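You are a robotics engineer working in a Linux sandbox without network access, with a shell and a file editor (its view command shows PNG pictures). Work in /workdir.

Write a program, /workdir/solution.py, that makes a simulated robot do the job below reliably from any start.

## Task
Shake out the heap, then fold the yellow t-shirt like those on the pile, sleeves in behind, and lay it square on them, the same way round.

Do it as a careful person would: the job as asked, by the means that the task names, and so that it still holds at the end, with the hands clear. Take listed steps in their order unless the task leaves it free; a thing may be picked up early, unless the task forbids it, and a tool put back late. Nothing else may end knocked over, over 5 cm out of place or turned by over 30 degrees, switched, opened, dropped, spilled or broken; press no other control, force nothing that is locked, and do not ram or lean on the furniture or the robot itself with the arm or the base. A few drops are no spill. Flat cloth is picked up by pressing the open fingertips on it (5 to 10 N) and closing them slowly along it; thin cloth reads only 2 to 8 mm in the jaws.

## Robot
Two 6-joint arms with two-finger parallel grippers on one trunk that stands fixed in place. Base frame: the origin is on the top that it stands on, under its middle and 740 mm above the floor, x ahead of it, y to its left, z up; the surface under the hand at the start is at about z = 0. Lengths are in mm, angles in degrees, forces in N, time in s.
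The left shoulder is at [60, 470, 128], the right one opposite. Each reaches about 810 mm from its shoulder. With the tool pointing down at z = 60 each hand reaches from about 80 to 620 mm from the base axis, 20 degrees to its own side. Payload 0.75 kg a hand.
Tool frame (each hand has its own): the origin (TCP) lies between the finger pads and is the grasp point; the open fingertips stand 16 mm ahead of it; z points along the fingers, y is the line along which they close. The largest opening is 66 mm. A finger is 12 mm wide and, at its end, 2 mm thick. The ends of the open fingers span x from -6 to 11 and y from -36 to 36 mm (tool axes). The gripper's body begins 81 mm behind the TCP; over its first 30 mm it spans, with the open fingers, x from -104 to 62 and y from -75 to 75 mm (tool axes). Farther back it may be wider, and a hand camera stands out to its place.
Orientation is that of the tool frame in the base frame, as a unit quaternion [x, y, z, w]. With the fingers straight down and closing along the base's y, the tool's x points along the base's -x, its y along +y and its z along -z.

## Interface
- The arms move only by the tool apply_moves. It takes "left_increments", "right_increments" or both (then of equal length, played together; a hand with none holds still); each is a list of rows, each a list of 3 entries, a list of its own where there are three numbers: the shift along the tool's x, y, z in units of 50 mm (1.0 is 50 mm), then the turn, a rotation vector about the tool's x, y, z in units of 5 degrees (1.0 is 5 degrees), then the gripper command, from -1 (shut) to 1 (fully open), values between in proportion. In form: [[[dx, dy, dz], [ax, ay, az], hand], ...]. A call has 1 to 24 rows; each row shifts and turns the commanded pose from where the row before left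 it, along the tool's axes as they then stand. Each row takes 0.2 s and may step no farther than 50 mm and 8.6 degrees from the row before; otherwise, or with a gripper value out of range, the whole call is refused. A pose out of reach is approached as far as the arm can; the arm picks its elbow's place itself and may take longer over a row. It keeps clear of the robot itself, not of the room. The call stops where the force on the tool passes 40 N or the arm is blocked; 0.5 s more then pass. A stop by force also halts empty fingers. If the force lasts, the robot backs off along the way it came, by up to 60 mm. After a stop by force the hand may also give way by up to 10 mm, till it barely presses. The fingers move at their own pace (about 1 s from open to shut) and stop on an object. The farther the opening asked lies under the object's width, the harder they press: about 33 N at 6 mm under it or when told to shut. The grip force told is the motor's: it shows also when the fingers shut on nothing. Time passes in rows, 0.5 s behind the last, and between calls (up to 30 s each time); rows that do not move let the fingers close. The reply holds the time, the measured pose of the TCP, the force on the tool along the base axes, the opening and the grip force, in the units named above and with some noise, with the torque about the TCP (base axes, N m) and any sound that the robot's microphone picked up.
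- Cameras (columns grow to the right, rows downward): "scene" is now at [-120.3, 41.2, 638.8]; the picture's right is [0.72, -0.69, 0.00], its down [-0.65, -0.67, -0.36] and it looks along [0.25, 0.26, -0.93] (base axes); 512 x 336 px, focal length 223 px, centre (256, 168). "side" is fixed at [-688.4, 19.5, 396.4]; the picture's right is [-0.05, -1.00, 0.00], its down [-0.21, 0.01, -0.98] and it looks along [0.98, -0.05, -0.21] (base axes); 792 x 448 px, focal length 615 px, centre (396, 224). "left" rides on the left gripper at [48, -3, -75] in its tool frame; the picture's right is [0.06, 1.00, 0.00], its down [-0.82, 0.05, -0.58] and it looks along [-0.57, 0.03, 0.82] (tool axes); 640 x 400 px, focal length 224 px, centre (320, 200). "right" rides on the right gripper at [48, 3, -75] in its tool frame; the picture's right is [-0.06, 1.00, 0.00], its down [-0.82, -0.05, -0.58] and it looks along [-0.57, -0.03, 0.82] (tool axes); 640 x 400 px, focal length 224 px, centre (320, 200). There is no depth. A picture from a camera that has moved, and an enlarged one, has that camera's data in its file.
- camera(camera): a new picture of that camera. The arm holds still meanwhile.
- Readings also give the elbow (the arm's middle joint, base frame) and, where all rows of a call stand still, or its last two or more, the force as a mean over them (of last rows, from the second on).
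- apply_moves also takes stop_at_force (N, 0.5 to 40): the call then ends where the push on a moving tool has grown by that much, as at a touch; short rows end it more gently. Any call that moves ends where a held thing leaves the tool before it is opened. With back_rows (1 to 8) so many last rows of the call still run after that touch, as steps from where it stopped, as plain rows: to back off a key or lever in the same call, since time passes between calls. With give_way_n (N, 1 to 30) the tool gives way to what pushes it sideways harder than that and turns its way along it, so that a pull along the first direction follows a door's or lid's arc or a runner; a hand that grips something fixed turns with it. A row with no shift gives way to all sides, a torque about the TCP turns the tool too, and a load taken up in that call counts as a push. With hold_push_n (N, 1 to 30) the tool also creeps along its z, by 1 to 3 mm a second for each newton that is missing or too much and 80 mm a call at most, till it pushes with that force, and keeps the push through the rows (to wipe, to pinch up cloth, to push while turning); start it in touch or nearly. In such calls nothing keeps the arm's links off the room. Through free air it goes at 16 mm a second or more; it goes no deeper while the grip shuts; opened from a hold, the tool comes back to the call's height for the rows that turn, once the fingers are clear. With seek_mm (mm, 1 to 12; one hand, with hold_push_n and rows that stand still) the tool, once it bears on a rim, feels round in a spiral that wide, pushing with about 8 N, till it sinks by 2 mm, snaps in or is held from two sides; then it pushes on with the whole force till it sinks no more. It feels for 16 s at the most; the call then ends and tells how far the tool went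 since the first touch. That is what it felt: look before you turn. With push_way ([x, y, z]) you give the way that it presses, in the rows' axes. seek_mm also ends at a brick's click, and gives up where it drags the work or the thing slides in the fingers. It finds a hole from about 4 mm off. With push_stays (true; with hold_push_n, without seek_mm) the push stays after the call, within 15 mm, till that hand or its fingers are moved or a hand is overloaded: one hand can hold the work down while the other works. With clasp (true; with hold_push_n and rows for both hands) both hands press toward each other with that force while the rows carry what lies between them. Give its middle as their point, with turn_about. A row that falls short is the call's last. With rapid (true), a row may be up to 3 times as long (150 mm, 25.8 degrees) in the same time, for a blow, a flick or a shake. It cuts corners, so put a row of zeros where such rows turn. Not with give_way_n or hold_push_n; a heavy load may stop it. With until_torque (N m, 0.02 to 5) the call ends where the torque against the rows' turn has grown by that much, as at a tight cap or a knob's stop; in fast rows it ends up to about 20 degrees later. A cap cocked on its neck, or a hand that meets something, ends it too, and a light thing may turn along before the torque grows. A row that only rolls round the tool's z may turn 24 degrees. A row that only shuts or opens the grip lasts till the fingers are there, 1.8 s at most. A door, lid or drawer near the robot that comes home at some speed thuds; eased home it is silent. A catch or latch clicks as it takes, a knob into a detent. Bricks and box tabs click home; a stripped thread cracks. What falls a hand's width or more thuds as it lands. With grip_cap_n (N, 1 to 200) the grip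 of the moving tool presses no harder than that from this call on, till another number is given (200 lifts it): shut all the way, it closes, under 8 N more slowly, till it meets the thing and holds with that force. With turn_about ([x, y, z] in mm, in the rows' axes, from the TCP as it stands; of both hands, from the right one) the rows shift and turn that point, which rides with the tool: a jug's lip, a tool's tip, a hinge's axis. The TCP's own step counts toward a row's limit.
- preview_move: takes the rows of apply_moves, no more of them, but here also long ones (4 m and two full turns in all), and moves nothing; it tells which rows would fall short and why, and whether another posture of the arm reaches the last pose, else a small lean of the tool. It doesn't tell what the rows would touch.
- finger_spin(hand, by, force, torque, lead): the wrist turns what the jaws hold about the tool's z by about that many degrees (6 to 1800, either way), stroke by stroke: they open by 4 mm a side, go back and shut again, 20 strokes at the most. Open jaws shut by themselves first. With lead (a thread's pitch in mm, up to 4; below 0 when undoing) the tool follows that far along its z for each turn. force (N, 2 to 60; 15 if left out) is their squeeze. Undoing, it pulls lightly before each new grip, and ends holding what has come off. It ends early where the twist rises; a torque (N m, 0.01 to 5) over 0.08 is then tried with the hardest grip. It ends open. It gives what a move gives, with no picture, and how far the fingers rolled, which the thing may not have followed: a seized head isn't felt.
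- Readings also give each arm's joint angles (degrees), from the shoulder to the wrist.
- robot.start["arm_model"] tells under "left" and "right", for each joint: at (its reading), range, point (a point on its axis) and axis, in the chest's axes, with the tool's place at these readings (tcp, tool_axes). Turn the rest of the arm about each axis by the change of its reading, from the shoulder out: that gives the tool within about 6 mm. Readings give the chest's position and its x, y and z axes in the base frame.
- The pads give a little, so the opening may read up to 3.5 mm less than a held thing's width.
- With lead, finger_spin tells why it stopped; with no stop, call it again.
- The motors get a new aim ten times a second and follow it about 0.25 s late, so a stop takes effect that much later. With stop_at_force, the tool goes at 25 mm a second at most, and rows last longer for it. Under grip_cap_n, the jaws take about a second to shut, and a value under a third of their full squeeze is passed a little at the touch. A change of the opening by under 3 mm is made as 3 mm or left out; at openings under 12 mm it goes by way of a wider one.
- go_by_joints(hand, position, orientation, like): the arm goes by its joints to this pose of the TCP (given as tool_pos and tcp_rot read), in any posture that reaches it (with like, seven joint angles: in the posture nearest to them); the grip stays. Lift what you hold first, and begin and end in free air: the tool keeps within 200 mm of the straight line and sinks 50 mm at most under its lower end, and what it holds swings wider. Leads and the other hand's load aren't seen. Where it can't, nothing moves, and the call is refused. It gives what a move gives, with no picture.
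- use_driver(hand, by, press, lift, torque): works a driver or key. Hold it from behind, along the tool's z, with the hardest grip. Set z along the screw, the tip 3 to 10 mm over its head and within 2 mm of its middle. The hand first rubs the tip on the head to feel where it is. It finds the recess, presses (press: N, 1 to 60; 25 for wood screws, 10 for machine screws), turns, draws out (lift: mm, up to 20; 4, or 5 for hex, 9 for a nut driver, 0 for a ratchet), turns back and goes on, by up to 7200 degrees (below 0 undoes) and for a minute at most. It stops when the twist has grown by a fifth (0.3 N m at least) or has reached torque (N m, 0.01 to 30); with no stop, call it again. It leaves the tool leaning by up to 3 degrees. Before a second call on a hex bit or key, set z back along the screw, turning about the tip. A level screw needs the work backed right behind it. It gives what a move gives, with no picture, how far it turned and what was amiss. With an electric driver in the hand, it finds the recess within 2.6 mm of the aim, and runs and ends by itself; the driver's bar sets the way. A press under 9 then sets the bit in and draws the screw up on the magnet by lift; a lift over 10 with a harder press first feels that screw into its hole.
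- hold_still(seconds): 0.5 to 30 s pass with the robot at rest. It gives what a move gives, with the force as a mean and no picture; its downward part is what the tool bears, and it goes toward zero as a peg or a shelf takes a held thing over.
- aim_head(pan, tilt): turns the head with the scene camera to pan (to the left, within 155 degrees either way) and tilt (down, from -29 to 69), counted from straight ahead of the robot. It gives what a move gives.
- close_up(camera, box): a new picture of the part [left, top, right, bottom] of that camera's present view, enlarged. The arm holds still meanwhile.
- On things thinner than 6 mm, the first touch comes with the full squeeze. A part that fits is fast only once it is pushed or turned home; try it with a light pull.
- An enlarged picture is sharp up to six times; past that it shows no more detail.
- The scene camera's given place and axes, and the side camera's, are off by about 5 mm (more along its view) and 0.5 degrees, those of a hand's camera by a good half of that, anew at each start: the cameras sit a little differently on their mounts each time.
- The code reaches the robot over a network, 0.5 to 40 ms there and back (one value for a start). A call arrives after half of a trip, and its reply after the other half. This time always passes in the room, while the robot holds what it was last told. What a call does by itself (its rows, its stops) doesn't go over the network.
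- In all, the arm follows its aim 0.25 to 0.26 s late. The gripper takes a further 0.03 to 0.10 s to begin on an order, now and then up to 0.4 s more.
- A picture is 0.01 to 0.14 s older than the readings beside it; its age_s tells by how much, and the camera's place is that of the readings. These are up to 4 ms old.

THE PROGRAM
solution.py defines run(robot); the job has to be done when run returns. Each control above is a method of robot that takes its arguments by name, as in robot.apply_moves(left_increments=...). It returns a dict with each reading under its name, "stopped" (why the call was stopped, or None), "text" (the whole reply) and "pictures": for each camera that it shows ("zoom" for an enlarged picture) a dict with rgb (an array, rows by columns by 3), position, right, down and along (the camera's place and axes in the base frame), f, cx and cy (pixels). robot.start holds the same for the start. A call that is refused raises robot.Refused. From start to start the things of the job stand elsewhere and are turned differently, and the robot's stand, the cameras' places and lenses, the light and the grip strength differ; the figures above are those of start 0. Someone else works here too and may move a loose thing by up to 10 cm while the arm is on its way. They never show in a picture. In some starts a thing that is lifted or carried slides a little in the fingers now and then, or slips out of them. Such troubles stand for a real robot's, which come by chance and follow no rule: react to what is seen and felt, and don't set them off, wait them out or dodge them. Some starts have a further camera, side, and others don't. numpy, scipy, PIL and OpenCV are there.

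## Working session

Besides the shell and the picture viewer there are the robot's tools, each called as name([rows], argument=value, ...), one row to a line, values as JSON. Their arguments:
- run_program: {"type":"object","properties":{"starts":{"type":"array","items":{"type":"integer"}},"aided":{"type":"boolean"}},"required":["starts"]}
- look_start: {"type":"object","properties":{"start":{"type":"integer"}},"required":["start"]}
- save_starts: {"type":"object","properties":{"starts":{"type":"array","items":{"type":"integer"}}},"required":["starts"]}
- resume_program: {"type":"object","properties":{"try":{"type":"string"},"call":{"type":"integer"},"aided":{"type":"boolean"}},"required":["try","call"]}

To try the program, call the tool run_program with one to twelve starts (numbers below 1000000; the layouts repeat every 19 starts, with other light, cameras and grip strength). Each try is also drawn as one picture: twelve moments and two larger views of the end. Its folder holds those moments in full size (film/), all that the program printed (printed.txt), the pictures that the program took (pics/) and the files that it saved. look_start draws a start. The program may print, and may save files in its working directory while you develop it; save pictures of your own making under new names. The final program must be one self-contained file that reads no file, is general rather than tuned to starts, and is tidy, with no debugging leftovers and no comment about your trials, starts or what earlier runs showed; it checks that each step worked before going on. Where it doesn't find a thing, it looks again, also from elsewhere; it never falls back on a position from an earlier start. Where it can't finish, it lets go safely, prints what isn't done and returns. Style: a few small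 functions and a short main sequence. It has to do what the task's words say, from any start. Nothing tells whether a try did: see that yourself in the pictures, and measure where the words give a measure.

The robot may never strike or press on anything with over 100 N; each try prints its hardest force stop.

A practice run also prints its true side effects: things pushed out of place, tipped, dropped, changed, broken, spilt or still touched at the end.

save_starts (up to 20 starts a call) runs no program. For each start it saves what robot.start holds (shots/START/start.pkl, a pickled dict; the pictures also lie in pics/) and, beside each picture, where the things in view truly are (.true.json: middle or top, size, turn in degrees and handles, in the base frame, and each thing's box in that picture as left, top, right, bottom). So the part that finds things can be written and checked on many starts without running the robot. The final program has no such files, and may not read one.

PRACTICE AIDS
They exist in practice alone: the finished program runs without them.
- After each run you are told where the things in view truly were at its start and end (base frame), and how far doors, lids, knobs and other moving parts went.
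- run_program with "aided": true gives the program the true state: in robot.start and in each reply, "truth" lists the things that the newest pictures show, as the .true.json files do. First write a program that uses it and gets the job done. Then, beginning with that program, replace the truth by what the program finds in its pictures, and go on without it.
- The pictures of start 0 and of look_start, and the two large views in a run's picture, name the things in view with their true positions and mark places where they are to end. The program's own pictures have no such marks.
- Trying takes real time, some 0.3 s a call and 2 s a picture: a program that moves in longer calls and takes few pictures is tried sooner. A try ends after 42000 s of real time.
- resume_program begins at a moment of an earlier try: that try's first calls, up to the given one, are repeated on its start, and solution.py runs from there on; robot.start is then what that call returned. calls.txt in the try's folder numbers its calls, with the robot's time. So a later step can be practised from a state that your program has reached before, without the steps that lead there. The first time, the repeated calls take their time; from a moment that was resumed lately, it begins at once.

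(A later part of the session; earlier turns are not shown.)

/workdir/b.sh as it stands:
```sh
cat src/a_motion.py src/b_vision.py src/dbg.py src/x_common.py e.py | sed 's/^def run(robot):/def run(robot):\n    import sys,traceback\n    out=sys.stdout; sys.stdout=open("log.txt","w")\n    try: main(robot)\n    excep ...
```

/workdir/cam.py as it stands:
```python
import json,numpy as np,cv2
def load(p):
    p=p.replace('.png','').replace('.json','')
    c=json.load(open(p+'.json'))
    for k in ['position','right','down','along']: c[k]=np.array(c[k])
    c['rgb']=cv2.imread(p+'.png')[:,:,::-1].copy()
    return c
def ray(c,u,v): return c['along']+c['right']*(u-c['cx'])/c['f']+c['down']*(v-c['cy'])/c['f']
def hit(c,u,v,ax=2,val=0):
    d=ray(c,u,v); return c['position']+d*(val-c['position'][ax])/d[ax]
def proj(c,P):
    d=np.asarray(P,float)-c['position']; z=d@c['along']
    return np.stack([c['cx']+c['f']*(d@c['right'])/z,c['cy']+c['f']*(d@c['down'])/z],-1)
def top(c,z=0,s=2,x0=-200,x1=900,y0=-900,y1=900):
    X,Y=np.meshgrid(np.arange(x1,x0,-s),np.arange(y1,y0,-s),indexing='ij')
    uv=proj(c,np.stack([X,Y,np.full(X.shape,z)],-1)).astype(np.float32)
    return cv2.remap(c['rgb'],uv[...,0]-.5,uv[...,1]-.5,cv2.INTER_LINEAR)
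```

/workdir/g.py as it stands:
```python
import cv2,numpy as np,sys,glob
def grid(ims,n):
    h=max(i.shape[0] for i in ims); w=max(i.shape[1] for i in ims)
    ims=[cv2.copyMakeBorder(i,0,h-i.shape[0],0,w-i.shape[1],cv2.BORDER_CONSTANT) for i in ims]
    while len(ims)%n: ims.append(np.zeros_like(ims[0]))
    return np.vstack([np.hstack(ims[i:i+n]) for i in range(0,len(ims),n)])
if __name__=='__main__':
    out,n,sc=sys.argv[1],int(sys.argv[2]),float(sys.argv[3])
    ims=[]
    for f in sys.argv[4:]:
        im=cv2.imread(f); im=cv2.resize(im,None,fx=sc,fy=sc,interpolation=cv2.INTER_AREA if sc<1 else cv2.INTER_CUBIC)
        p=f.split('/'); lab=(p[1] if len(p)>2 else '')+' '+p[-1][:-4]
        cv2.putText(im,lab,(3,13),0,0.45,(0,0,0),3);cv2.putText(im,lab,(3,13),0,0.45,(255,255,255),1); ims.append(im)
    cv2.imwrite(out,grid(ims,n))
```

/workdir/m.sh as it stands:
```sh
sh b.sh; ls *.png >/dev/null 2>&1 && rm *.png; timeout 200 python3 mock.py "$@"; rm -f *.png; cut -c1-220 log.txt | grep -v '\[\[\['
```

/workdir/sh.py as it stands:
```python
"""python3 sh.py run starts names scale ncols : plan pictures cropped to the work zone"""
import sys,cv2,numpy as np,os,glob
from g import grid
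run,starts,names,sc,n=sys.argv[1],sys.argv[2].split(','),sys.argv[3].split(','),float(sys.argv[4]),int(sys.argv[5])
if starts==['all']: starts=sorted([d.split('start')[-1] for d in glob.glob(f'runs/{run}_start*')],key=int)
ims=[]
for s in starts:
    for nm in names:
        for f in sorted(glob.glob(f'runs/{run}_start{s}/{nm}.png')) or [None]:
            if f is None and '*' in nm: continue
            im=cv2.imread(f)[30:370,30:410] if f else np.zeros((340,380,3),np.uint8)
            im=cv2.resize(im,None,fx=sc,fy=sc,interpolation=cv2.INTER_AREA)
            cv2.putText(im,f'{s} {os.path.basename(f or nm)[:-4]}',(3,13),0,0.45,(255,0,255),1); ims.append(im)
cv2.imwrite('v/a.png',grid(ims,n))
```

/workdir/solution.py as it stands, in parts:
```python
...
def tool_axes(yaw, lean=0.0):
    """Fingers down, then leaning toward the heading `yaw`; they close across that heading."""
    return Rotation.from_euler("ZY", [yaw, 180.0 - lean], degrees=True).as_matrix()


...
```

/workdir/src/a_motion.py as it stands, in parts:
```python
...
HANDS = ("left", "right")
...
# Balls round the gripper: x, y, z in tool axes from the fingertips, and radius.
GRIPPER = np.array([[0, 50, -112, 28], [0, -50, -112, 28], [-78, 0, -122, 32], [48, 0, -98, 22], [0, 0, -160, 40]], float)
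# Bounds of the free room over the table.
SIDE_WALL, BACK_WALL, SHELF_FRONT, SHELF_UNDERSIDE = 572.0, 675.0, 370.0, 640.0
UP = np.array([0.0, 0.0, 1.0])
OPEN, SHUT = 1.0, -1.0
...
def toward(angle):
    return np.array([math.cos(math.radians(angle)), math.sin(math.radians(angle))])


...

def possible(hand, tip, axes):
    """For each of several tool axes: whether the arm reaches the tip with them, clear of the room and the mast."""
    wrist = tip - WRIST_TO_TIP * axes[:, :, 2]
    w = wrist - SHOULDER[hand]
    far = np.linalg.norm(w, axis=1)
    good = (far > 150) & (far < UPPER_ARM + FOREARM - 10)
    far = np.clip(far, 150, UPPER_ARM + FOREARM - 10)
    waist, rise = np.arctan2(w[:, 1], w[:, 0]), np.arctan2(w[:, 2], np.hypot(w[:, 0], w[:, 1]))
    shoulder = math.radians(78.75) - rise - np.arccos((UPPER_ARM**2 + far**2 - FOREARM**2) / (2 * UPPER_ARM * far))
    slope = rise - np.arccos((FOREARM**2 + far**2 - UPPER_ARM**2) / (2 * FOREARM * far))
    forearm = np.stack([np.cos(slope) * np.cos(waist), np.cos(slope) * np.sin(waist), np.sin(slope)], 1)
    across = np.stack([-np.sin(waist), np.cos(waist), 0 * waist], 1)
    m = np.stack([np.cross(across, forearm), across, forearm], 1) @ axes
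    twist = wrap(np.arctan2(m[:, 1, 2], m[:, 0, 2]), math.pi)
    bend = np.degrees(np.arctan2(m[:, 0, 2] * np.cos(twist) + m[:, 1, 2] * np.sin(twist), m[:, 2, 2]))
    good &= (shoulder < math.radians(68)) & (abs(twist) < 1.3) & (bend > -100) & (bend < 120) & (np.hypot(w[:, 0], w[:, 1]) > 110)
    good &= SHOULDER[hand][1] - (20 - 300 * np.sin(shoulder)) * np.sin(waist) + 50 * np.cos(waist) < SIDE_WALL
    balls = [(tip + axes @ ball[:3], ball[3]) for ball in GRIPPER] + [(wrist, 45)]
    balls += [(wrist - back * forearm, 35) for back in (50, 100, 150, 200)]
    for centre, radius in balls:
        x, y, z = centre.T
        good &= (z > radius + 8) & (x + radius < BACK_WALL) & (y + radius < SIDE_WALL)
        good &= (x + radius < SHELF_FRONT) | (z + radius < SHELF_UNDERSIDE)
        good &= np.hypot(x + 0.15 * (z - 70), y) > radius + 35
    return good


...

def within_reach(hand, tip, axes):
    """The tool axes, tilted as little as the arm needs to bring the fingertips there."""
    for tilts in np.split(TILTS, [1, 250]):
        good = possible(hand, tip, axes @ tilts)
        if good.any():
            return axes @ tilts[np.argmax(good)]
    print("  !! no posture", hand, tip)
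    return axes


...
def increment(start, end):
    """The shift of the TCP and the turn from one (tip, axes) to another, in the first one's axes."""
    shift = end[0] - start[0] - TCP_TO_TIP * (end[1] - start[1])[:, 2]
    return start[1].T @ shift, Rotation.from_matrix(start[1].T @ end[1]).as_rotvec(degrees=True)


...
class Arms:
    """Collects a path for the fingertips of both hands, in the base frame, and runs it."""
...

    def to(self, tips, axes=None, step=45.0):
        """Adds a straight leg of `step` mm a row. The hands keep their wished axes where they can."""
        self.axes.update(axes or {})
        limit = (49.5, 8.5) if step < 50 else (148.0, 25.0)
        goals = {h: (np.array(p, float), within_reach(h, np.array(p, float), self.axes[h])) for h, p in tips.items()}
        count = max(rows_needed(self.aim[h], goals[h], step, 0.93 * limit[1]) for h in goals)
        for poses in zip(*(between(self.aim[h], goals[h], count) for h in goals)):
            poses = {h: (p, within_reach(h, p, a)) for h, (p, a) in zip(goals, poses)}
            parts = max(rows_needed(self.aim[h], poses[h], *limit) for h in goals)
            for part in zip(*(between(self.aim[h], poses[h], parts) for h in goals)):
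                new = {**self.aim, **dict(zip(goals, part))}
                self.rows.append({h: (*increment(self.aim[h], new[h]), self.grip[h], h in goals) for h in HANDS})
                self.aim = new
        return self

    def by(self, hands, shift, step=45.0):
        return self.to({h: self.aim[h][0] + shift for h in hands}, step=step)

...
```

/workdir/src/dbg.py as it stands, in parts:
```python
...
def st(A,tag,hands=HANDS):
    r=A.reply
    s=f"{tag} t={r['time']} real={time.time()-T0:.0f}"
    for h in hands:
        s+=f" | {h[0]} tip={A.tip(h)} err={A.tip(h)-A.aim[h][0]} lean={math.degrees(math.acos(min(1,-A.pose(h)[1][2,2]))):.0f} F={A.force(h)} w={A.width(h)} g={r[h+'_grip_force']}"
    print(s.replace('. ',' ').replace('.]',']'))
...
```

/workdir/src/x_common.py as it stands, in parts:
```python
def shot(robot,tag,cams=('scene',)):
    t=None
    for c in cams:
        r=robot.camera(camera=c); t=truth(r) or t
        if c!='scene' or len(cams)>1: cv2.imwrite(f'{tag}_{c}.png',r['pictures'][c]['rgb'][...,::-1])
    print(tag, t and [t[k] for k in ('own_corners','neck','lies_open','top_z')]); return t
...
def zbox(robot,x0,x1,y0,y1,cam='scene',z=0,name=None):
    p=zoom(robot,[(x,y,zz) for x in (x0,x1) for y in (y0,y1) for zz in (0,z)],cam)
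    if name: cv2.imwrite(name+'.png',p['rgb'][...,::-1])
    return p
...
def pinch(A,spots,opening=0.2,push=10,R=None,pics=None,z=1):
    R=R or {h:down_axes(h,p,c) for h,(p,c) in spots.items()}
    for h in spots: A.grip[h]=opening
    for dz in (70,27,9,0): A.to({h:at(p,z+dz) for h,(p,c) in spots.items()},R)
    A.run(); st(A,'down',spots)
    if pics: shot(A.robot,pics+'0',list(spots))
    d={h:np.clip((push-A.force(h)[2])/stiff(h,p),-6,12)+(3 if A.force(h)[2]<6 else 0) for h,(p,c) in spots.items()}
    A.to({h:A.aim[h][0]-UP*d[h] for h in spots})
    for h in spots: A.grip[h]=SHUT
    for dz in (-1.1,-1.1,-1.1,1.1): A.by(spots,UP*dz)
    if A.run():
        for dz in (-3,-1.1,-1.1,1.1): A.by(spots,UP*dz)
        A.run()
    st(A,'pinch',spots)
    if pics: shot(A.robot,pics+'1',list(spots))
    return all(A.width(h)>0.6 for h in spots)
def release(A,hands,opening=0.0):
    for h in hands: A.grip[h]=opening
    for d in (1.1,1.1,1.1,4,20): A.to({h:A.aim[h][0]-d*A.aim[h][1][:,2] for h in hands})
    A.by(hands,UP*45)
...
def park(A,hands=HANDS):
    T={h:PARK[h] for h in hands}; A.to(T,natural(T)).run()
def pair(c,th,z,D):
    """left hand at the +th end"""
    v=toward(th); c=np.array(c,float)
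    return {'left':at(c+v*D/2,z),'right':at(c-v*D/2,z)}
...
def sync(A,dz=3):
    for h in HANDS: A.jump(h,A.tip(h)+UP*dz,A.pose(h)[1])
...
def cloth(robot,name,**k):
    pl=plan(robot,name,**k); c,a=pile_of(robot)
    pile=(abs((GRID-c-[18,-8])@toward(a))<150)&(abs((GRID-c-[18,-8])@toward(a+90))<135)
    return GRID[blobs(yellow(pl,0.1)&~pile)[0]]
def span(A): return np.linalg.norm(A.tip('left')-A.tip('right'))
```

View /workdir/v/a.png

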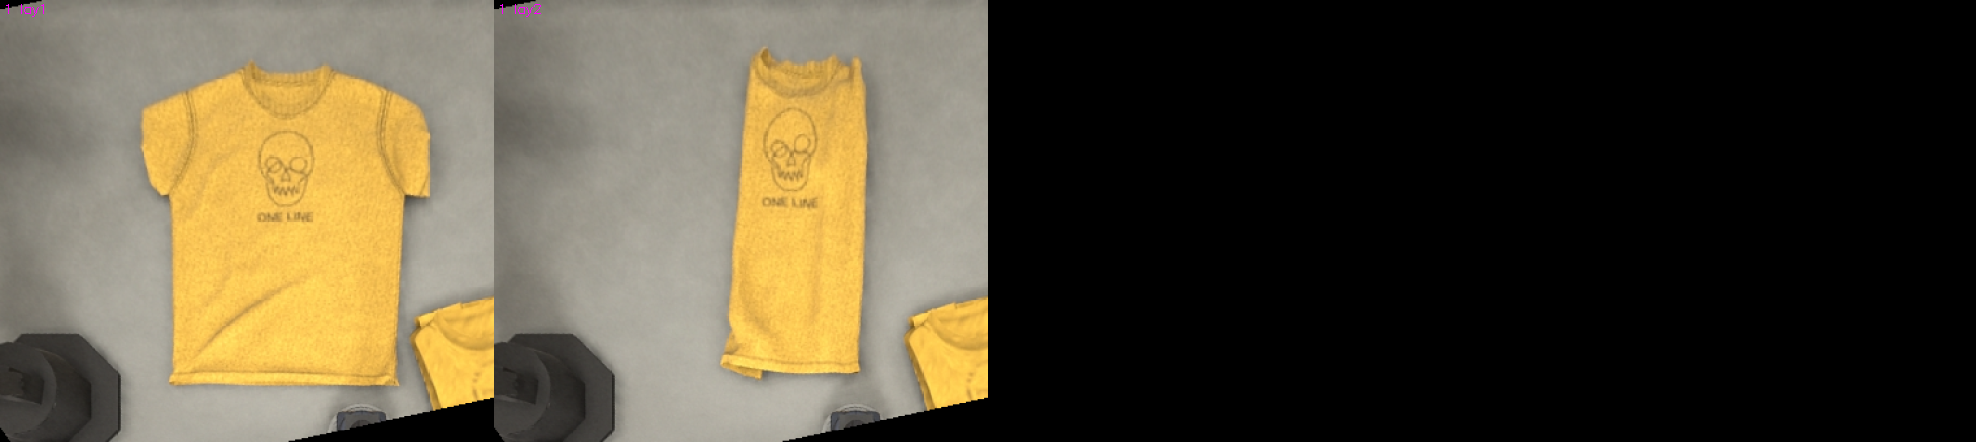

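View /workdir/v/b.png

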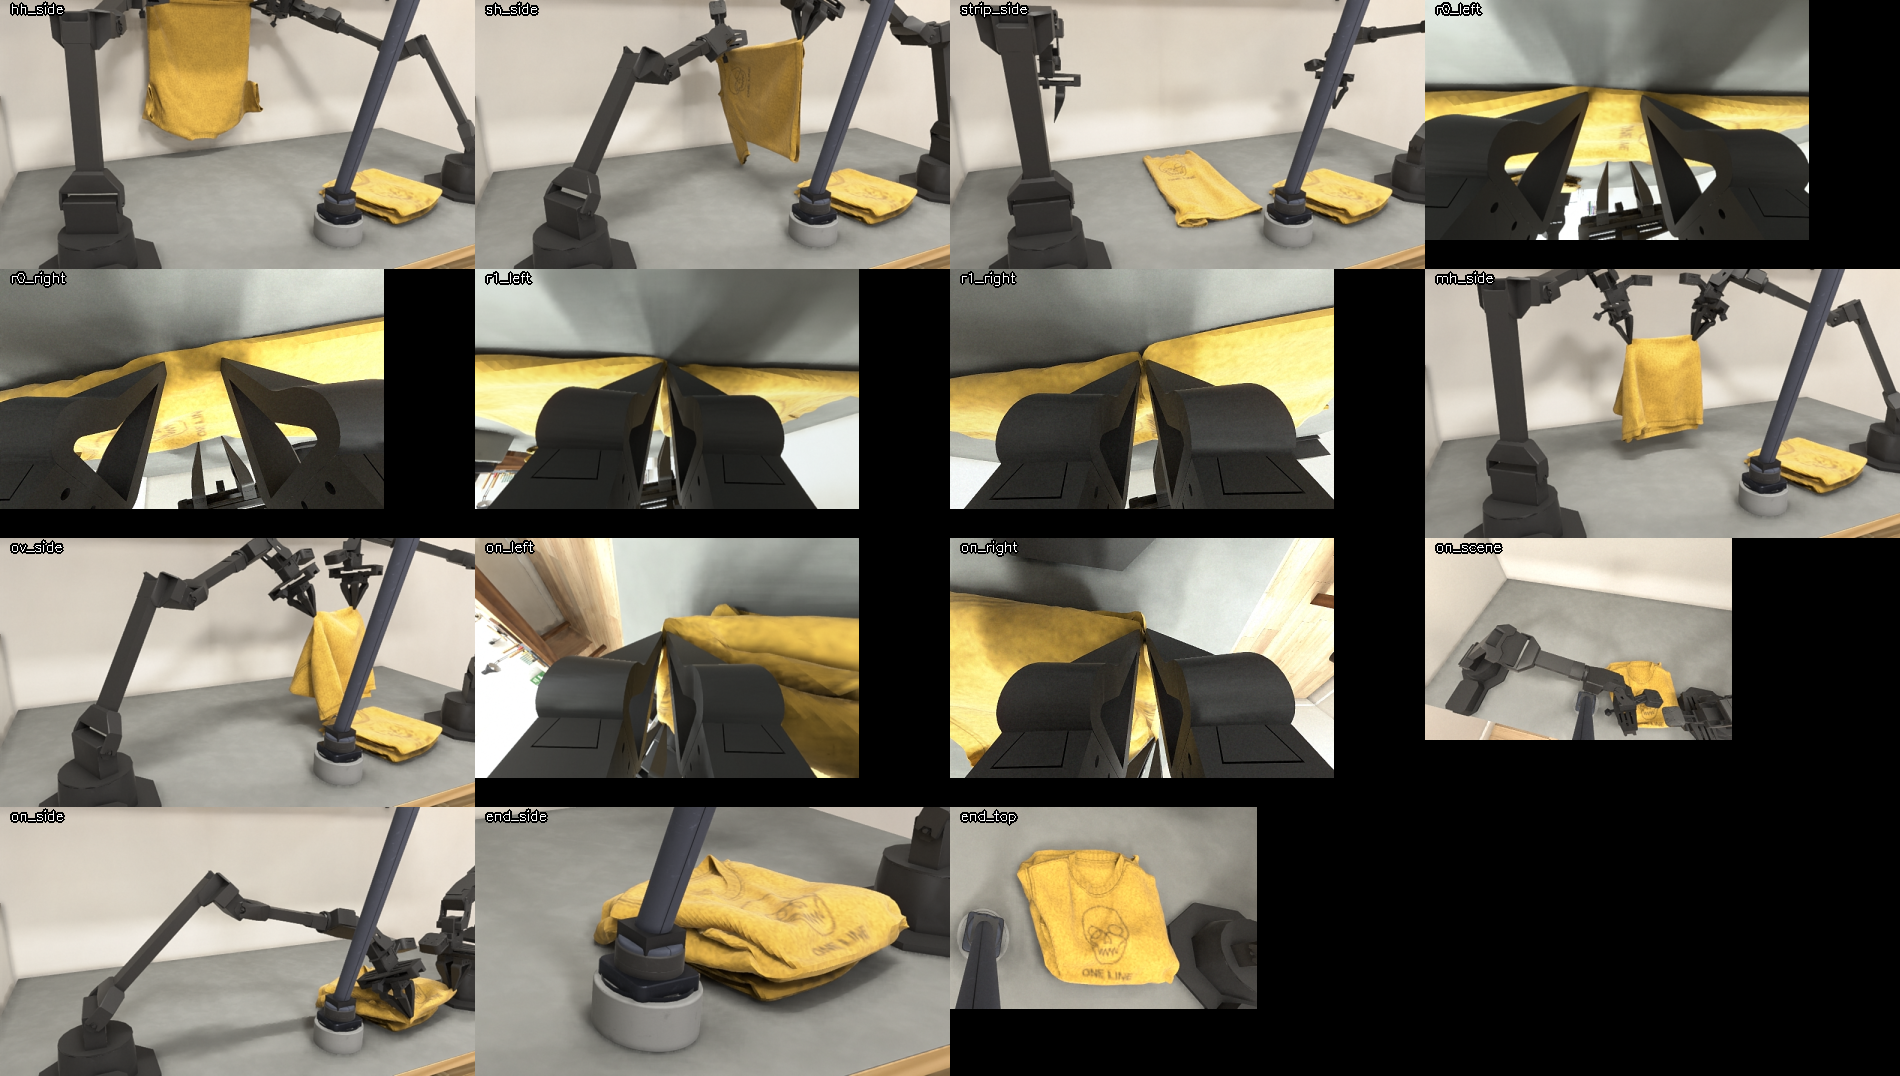

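```bash
cd /workdir && cp e.py e011.py
cd runs/011_start1; python3 - <<'EOF'
import cv2,sys
sys.path.insert(0,'/workdir')
from g import grid
r=lambda i,s: cv2.resize(i,None,fx=s,fy=s,interpolation=cv2.INTER_CUBIC)
cv2.imwrite('/workdir/v/b.png',grid([r(cv2.imread('end_top.png'),1.7),r(cv2.imread('end_side.png'),1.7),r(cv2.imread('mh_side.png')[60:320,220:600],2.2),r(cv2.imread('ov_side.png')[90:350,400:780],2.2)],2))
EOF
cut -c1-40 calls.txt | grep -v 'camera\|close_up' | tail -24 | tr '\n' ';'
```

```text
31 44.1 s apply_moves;33 47.1 s apply_moves;34 48.7 s apply_moves;37 49.5 s go_by_joints;38 50.3 s go_by_joints;39 55.1 s apply_moves;43 59.5 s apply_moves;46 61.2 s apply_moves;49 66.7 s apply_moves;50 67.6 s apply_moves;52 71.9 s apply_moves;53 76.1 s apply_moves;65 79.8 s apply_moves;68 81.5 s apply_moves;71 84.1 s apply_moves;74 88.2 s apply_moves;75 92.2 s apply_moves;80 96.1 s apply_moves;83 97.8 s apply_moves;86 100.0 s apply_moves;89 102.1 s apply_moves;92 104.5 s apply_moves;97 110.2 s apply_moves;98 110.9 s apply_moves;
```

View /workdir/v/b.png

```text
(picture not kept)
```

```bash
cd /workdir/runs/011_start1; python3 - <<'EOF'
import cv2,sys
sys.path.insert(0,'/workdir')
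from g import grid
r=lambda i,s: cv2.resize(i,None,fx=s,fy=s,interpolation=cv2.INTER_CUBIC)
cv2.imwrite('/workdir/v/b.png',grid([r(cv2.imread(f'{a}{k}_{h}.png')[100:260,220:420],2.2) for a in 'qr' for h in ('left','right') for k in '01'],4))
EOF
```

```text
(no output)
```

View /workdir/v/b.png

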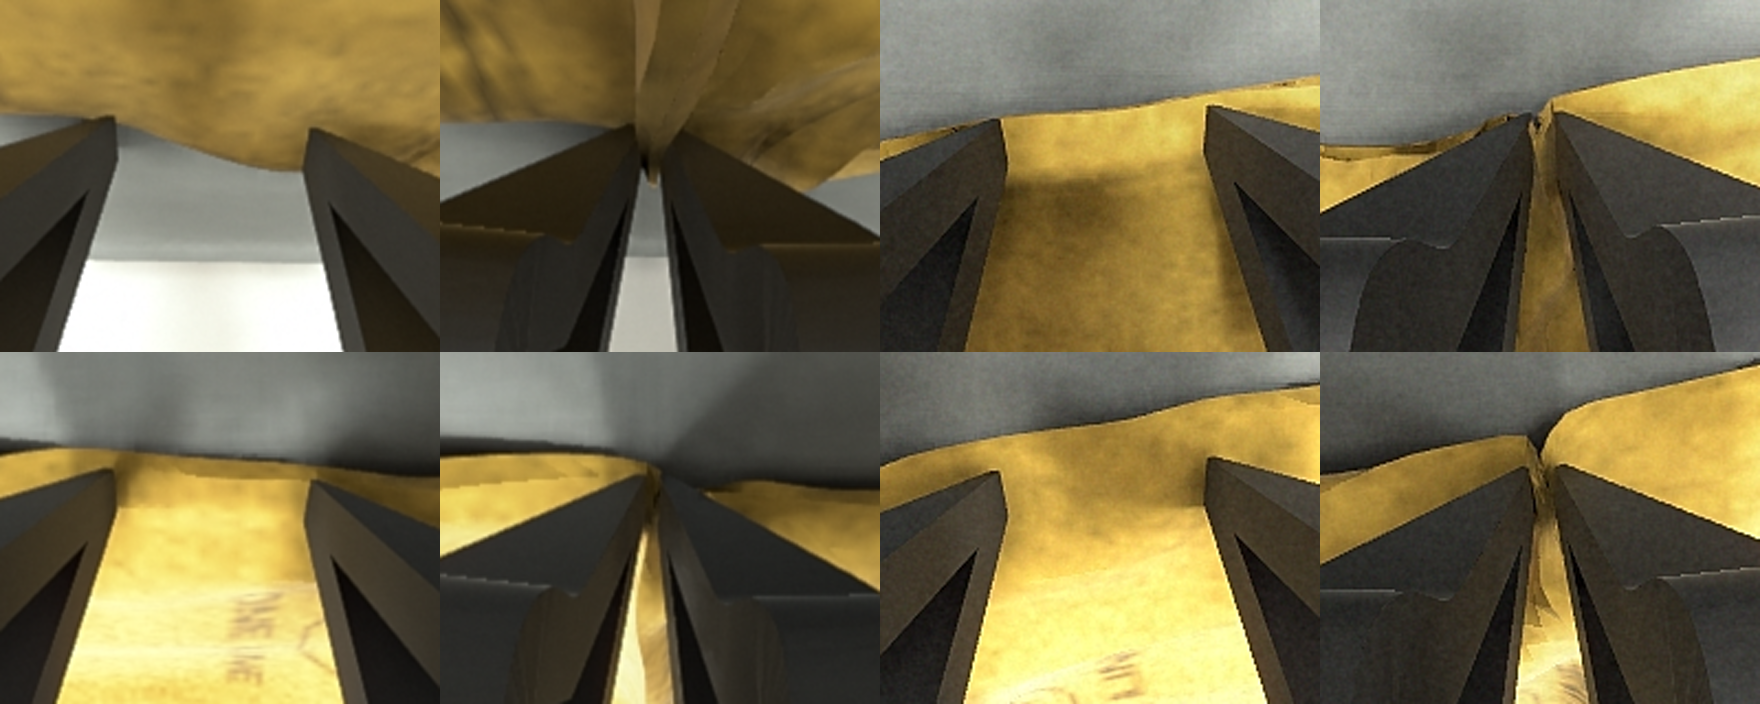

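```bash
cd /workdir; ls runs/011_start1/pics | grep -v json | tr '\n' ' '; python3 - <<'EOF'
from cam import *
c=load('runs/011_start1/pics/087_side.png')
def plane(c,o,ex,ez,s=0.5):
    X,Z=np.meshgrid(np.arange(-180,140,s),np.arange(-300,20,s))
    uv=proj(c,o+X[...,None]*ex+Z[...,None]*ez).astype(np.float32)
    im=cv2.remap(c['rgb'],uv[...,0]-.5,uv[...,1]-.5,cv2.INTER_CUBIC)[...,::-1].copy()
    for x in range(-150,140,50): cv2.line(im,(int((x+180)/s),0),(int((x+180)/s),9999),(255,0,0),1); cv2.putText(im,str(x),(int((x+180)/s),12),0,.5,(0,0,255))
    for z in range(-250,20,50): cv2.line(im,(0,int((z+300)/s)),(9999,int((z+300)/s)),(255,0,0),1); cv2.putText(im,str(z),(0,int((z+300)/s)),0,.5,(0,0,255))
    return im
from solution import tool_axes
R=tool_axes(-90,25)
cv2.imwrite('v/b.png',plane(c,np.array([350,176,314.]),R[:,0],R[:,2]))
EOF
```

```text
045_zoom.png 050_scene.png 051_zoom.png 052_scene.png 054_left.png 055_right.png 058_left.png 059_right.png 063_side.png 067_scene.png 068_zoom.png 069_scene.png 070_scene.png 071_zoom.png 072_scene.png 073_zoom.png 074_scene.png 075_zoom.png 076_scene.png 077_zoom.png 079_left.png 080_right.png 083_left.png 084_right.png 086_side.png 087_scene.png 091_scene.png 092_zoom.png 093_scene.png 094_side.png 096_left.png 097_right.png 100_left.png 101_right.png 103_side.png 104_scene.png 106_side.png 107_scene.png 109_side.png 110_scene.png 111_left.png 112_right.png 116_scene.png 117_zoom.png 118_side.png 119_zoom.png Traceback (most recent call last):
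  File "<stdin>", line 2, in <module>
  File "/workdir/cam.py", line 4, in load
    c=json.load(open(p+'.json'))
                ~~~~^^^^^^^^^^^
FileNotFoundError: [Errno 2] No such file or directory: 'runs/011_start1/pics/087_side.json'
```

View /workdir/v/b.png

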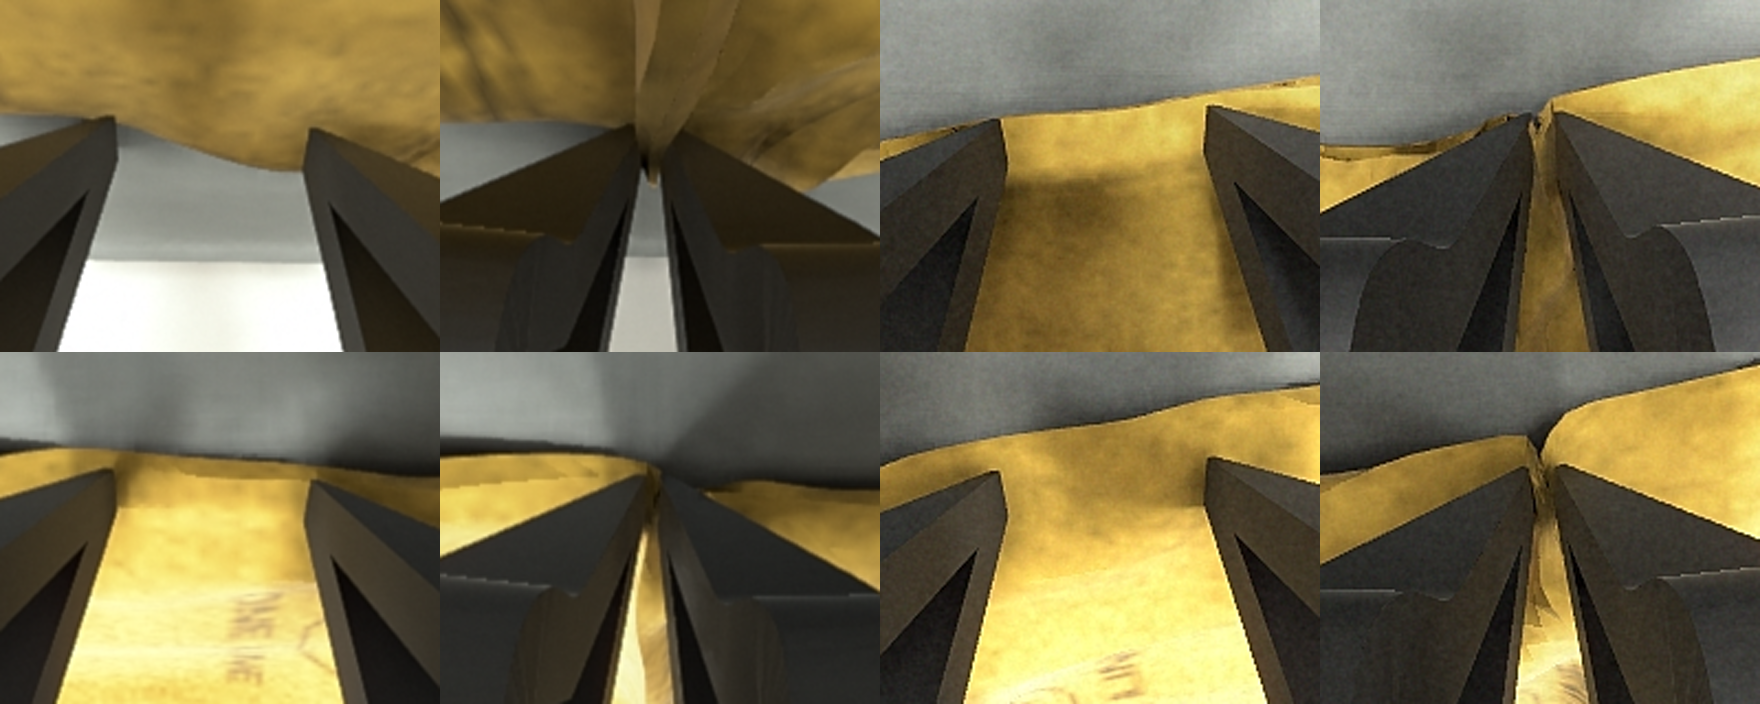

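```bash
cd /workdir; python3 - <<'EOF'
from cam import *
c=load('runs/011_start1/pics/103_side.png')
def plane(c,o,ex,ez,s=0.7):
    X,Z=np.meshgrid(np.arange(-180,140,s),np.arange(-300,20,s))
    uv=proj(c,o+X[...,None]*ex+Z[...,None]*ez).astype(np.float32)
    im=cv2.remap(c['rgb'],uv[...,0]-.5,uv[...,1]-.5,cv2.INTER_CUBIC)[...,::-1].copy()
    for x in range(-150,140,50): cv2.line(im,(int((x+180)/s),0),(int((x+180)/s),9999),(255,0,0),1); cv2.putText(im,str(x),(int((x+180)/s),12),0,.5,(0,0,255))
    for z in range(-250,20,50): cv2.line(im,(0,int((z+300)/s)),(9999,int((z+300)/s)),(255,0,0),1); cv2.putText(im,str(z),(0,int((z+300)/s)),0,.5,(0,0,255))
    return im
from solution import tool_axes
R=tool_axes(-90,25)
cv2.imwrite('v/b.png',plane(c,np.array([350,176,314.]),R[:,0],R[:,2]))
EOF
```

```text
(no output)
```

View /workdir/v/b.png

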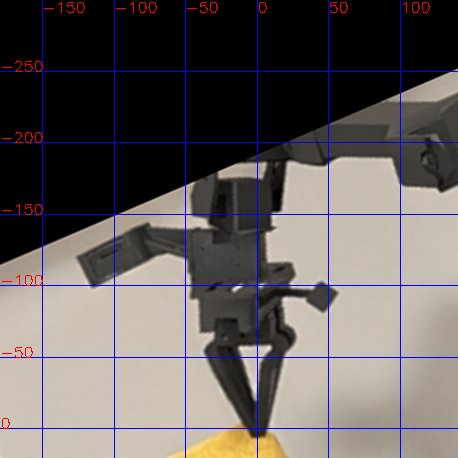

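```bash
cd /workdir && python3 - <<'EOF'
s=open('src/a_motion.py').read()
a=s.index("GRIPPER = "); b=s.index("# Bounds")
s=s[:a]+"""GRIPPER = np.array([[-5, 0, -55, 28], [-8, 48, -108, 30], [-8, -48, -108, 30], [-60, 0, -122, 22], [-97, 0, -118, 26],
                    [45, 0, -93, 16], [-10, 0, -160, 36], [0, 0, -216, 45]], float)
"""+s[b:]
s=s.replace("def possible(hand, tip, axes):","def possible(hand, tip, axes, other=None):")
s=s.replace(" + [(wrist, 45)]\n    balls +=","""
    if other is not None and np.linalg.norm(other[0] - tip) < 330:
        theirs = other[0] + GRIPPER[:, :3] @ other[1].T
        for centre, radius in balls:
            good &= (np.linalg.norm(centre[:, None] - theirs, axis=2) > radius + GRIPPER[:, 3] + 12).all(1)
    balls +=""")
s=s.replace("def within_reach(hand, tip, axes):","def within_reach(hand, tip, axes, other=None):").replace("good = possible(hand, tip, axes @ tilts)","good = possible(hand, tip, axes @ tilts, other)")
s=s.replace("""        goals = {h: (np.array(p, float), within_reach(h, np.array(p, float), self.axes[h])) for h, p in tips.items()}
""","""        goals = self.postures({h: (np.array(p, float), self.axes[h]) for h, p in tips.items()})
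""").replace("poses = {h: (p, within_reach(h, p, a)) for h, (p, a) in zip(goals, poses)}","poses = self.postures(dict(zip(goals, poses)))")
s=s.replace("""    def to(self""","""    def postures(self, poses):
        \"\"\"The poses, tilted as far as needed; the right hand makes room for the left.\"\"\"
        found = {}
        for hand in sorted(poses):
            tip, axes = poses[hand]
            found[hand] = tip, within_reach(hand, tip, axes, found.get("left"))
        return found

    def to(self""")
open('src/a_motion.py','w').write(s)
EOF
cat > e.py <<'EOF'
def run(robot):
    A=Arms(robot); sync(A)
    P=cloth(robot,'lay1')
    B=P[(P[:,0]>150)&(P[:,0]<300)]; y=B[:,1].mean()-102
    top=P[abs(P[:,1]-y)<6][:,0].max(); hem=P[abs(P[:,1]-y)<6][:,0].min(); print('y',y,'top',top,'hem',hem)
    pinch(A,{'left':((top-16,y-3),90),'right':((hem+12,y+3),90)})
    D=span(A)+6
    def side(yl,yr,z): return {'left':np.array([110+math.sqrt(D*D-(yl-yr)**2),yl,z]),'right':np.array([110,yr,z+8.])}
    A.by(HANDS,UP*60).to(side(60,40,375)).to(side(60+244,20+192,205),step=30).run(); st(A,'U1'); shot(robot,'u1',('side',))
    A.to(side(60+130,20+110,175),step=30).to(side(90,50,70),step=30).to(side(60,20,12),step=25).run(); st(A,'U2')
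    release(A,HANDS,-0.3); park(A)
    P=cloth(robot,'lay2'); shot(robot,'strip',('side',))
    a=5; u,v=toward(a),toward(a+90); S,T=P@u,P@v
    top=np.percentile(S,99.5); hem=np.percentile(S,1); s=(top+hem)/2; Q=T[abs(S-s)<10]; print(top,hem,s,Q.min(),Q.max())
    print('widths',[np.ptp(T[abs(S-k)<5]).round() for k in np.linspace(hem+15,top-40,7)])
    R={'left':tool_axes(a-90,35),'right':tool_axes(a+90,35)}
    pinch(A,{'left':(s*u+(Q.max()-35)*v,a),'right':(s*u+(Q.min()+35)*v,a)},R=R,pics='r',z=3,opening=0.5)
    D=span(A)+6; m=s*u+(Q.min()+Q.max())/2*v
    A.by(HANDS,UP*60).to(pair(m,a+90,320,D)).run(); st(A,'mid hang'); shot(robot,'mh',('side','scene','left','right'))
    zbox(robot,300,400,-30,290,z=340,cam='side',name='mh_z')
    A.to(pair(m+u*90,a+90,280,D)).to(pair(m-u*150,a+90,30,D),step=30).to(pair(m-u*180,a+90,16,D),step=20).run(); st(A,'on table')
    release(A,HANDS,-0.3); park(A)
    P=cloth(robot,'lay3'); c=P.mean(0)
    zbox(robot,c[0]-170,c[0]+170,c[1]-170,c[1]+170,z=30,name='end_top'); zbox(robot,c[0]-170,c[0]+170,c[1]-170,c[1]+170,z=50,cam='side',name='end_side')
EOF
sh m.sh runs/011_start1/pics/{068,092}_zoom.png | tail -22
```

```text
y 20.094992980814226 top 566.0 hem 88.0
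down t=3.9 real=1 | l tip=[550  17   1] err=[ 0 -0 -0] lean=35 F=[-0 -0  0] w=39.6 g=0.1 | r tip=[100  23   1] err=[-0  0 -0] lean=0 F=[-1  0  1] w=39.6 g=0.2
  !! no posture left [550.  17. -17.]
  !! no posture left [550.  17. -17.]
pinch t=6.6 real=1 | l tip=[550  17 -16] err=[ 0 -0 -0] lean=23 F=[-0 -0  0] w=3 g=0.1 | r tip=[100  23 -13] err=[-0  0 -0] lean=0 F=[-1  0  1] w=3 g=0.2
U1 t=11.1 real=1 | l tip=[557 304 205] err=[0 0 0] lean=35 F=[-0 -0  0] w=3 g=0.1 | r tip=[110 212 213] err=[-0  0  0] lean=42 F=[-1  0  1] w=3 g=0.2
U2 t=14.0 real=1 | l tip=[564  60  12] err=[ 0 -0  0] lean=35 F=[-0 -0  0] w=3 g=0.1 | r tip=[110  20  20] err=[-0  0 -0] lean=0 F=[-1  0  1] w=3 g=0.2
595.7638522058589 117.84658112670436 356.80521666628164 -42.035260312055684 160.3412860452091
widths [np.float64(211.0), np.float64(205.0), np.float64(203.0), np.float64(202.0), np.float64(196.0), np.float64(191.0), np.float64(179.0)]
down t=21.4 real=2 | l tip=[345 156   3] err=[-0 -0  0] lean=35 F=[-0 -0  0] w=49.5 g=0.1 | r tip=[356  24   3] err=[ 0  0 -0] lean=35 F=[-1  0  1] w=49.5 g=0.2
pinch t=22.9 real=2 | l tip=[345 156  -9] err=[-0 -0  0] lean=35 F=[-0 -0  0] w=3 g=0.1 | r tip=[356  24 -14] err=[ 0  0 -0] lean=30 F=[-1  0  1] w=3 g=0.2
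mid hang t=25.2 real=3 | l tip=[344 159 320] err=[-0  0  0] lean=35 F=[-0 -0  0] w=3 g=0.1 | r tip=[356  21 320] err=[0 0 0] lean=37 F=[-1  0  1] w=3 g=0.2
on table t=29.1 real=3 | l tip=[165 143  16] err=[-0  0  0] lean=35 F=[-0 -0  0] w=3 g=0.1 | r tip=[177   5  16] err=[ 0  0 -0] lean=35 F=[-1  0  1] w=3 g=0.2
```

```bash
cd /workdir && python3 - <<'EOF'
s=open('src/a_motion.py').read()
s=s.replace("(z > radius + 8)","(z > radius + 8 + min(tip[2], 0))")
s=s.replace("""                new = {**self.aim, **dict(zip(goals, part))}
                self.rows.append({h: (*increment(self.aim[h], new[h]), self.grip[h], h in goals) for h in HANDS})
                self.aim = new
        return self
""","""                self.add(dict(zip(goals, part)))
        return self

    def add(self, poses):
        new = {**self.aim, **poses}
        self.rows.append({h: (*increment(self.aim[h], new[h]), self.grip[h], h in poses) for h in HANDS})
        self.aim = new

    def nudge(self, shifts):
        \"\"\"Adds one short row without any turn.\"\"\"
        self.add({h: (self.aim[h][0] + shift, self.aim[h][1]) for h, shift in shifts.items()})
""")
open('src/a_motion.py','w').write(s)
s=open('src/x_common.py').read()
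s=s.replace("A.to({h:A.aim[h][0]-UP*d[h] for h in spots})","A.nudge({h:-UP*d[h] for h in spots})").replace("A.by(spots,UP*dz)","A.nudge({h:UP*dz for h in spots})")
s=s.replace("A.to({h:A.aim[h][0]-d*A.aim[h][1][:,2] for h in hands})","A.nudge({h:-d*A.aim[h][1][:,2] for h in hands})")
open('src/x_common.py','w').write(s)
EOF
sh m.sh runs/011_start1/pics/{068,092}_zoom.png | grep '!!\|rror'
```

```text
(no output)
```

resume_program(try="011_start1", call=53, aided=true)

```text
start 1: the program ran to its end; ended at 113 s after 37 calls; force stops 0; side effects: none; picture: runs/012_start1/film.png
truly, at the start (base frame, mm): yellow t-shirt middle [79.0, 212.0, 36.0], its own corners (two of the hem, then the upper outer ends) [[6.0, 216.0, 3.0], [91.0, 233.0, 20.0], [95.0, 111.0, 1.0], [25.0, 289.0, 1.0]], the middle of its top edge [171.0, 164.0, 3.0], 17% lying open; folded yellow t-shirt middle [97.0, -203.0, 31.0], turned -73.0 degrees; folded yellow t-shirt middle [106.0, -190.0, 10.0], turned -76.0 degrees
truly, at the end (base frame, mm): yellow t-shirt middle [272.0, 125.0, 12.0], its own corners (two of the hem, then the upper outer ends) [[366.0, 247.0, 17.0], [388.0, 37.0, 8.0], [345.0, 62.0, 16.0], [353.0, 188.0, 7.0]], the middle of its top edge [379.0, 130.0, 12.0], 35% lying open; folded yellow t-shirt middle [97.0, -203.0, 31.0], turned -73.0 degrees; folded yellow t-shirt middle [106.0, -190.0, 10.0], turned -76.0 degrees
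```

```bash
cd /workdir; cut -c1-250 runs/012_start1/log.txt | grep -v '^[pqr][01]'; python3 sh.py 012 1 'lay[2-4]*' 1.0 4; cd runs/012_start1; python3 ../../g.py ../../v/b.png 4 0.6 ../../v/a.png u1_side.png strip_side.png mh_z.png r[01]_*.png mh_left.png mh_right.png end_*.png
```

```text
lay1 [[[87.0, 290.0, 3.0], [87.0, -51.0, 6.0], [432.0, -75.0, 1.0], [462.0, 290.0, 1.0]], [561.0, 110.0, 2.0], 0.93, 27.0]
y 20.081272911629355 top 564.0 hem 88.0
down t=81.4 real=406 | l tip=[548  18   2] err=[-0  1  1] lean=35 F=[ 2 -2  6] w=39.0 g=0.1 | r tip=[101  23   1] err=[ 1 -0  0] lean=0 F=[1 4 9] w=39.7 g=0.0
pinch t=83.1 real=443 | l tip=[550  14   1] err=[ 2 -3  8] lean=36 F=[ 0 -3 13] w=3.7 g=11.5 | r tip=[100  25   1] err=[0 2 3] lean=0 F=[ 0 -0 12] w=4.8 g=6.1
U1 t=87.9 real=533 | l tip=[557 301 182] err=[  0  -3 -23] lean=33 F=[12 -8  3] w=3.4 g=10.0 | r tip=[114 209 199] err=[  4  -3 -14] lean=40 F=[ -2 -20  -6] w=4.3 g=4.6
u1 [[[86.0, 151.0, 2.0], [109.0, 199.0, 151.0], [486.0, 237.0, 45.0], [448.0, 64.0, 1.0]], [568.0, 271.0, 94.0], 0.37, 211.0]
U2 t=90.9 real=591 | l tip=[561  65   5] err=[-3  5 -7] lean=34 F=[-11  13   4] w=3.5 g=10.3 | r tip=[110  17   4] err=[ -0  -3 -16] lean=2 F=[ 2 15  0] w=4.3 g=4.5
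lay2 [[[82.0, 134.0, 2.0], [103.0, 45.0, 1.0], [482.0, 133.0, 6.0], [448.0, 64.0, 1.0]], [563.0, 137.0, 2.0], 0.53, 30.0]
strip [[[82.0, 134.0, 2.0], [103.0, 45.0, 1.0], [482.0, 133.0, 6.0], [448.0, 64.0, 1.0]], [563.0, 137.0, 2.0], 0.53, 30.0]
586.6746094791656 105.69511909932895 346.1848642892473 -11.352824997561747 195.43208617879569
widths [np.float64(213.0), np.float64(219.0), np.float64(215.0), np.float64(207.0), np.float64(202.0), np.float64(197.0), np.float64(187.0)]
down t=98.9 real=666 | l tip=[335 187  15] err=[ 4 -3 12] lean=36 F=[-1  5 21] w=49.8 g=0.9 | r tip=[344  52   2] err=[ 2 -2 -1] lean=35 F=[1 3 6] w=49.3 g=0.1
pinch t=100.5 real=703 | l tip=[330 186  13] err=[-1 -4  7] lean=36 F=[-2 -1 13] w=4.6 g=9.2 | r tip=[348  54   0] err=[ 5 -0  5] lean=35 F=[ 1 -1  8] w=2.9 g=3.6
mid hang t=103.0 real=741 | l tip=[331 190 308] err=[  1  -1 -12] lean=34 F=[-3  2 -6] w=3.7 g=6.7 | r tip=[345  52 308] err=[  2   0 -12] lean=39 F=[-12 -16 -13] w=1.9 g=33.2
mh [[[320.0, 222.0, 68.0], [290.0, 13.0, 53.0], [330.0, 55.0, 123.0], [324.0, 169.0, 98.0]], [355.0, 101.0, 85.0], 0.13, 324.0]
on table t=107.5 real=807 | l tip=[153 174  18] err=[ 2 -2  2] lean=35 F=[ 2 -1  2] w=3.8 g=6.7 | r tip=[166  35  14] err=[ 3 -1 -2] lean=35 F=[1 2 3] w=1.9 g=33.1
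lay3 [[[366.0, 247.0, 17.0], [388.0, 37.0, 8.0], [345.0, 62.0, 16.0], [353.0, 188.0, 7.0]], [379.0, 130.0, 12.0], 0.35, 44.0]
```

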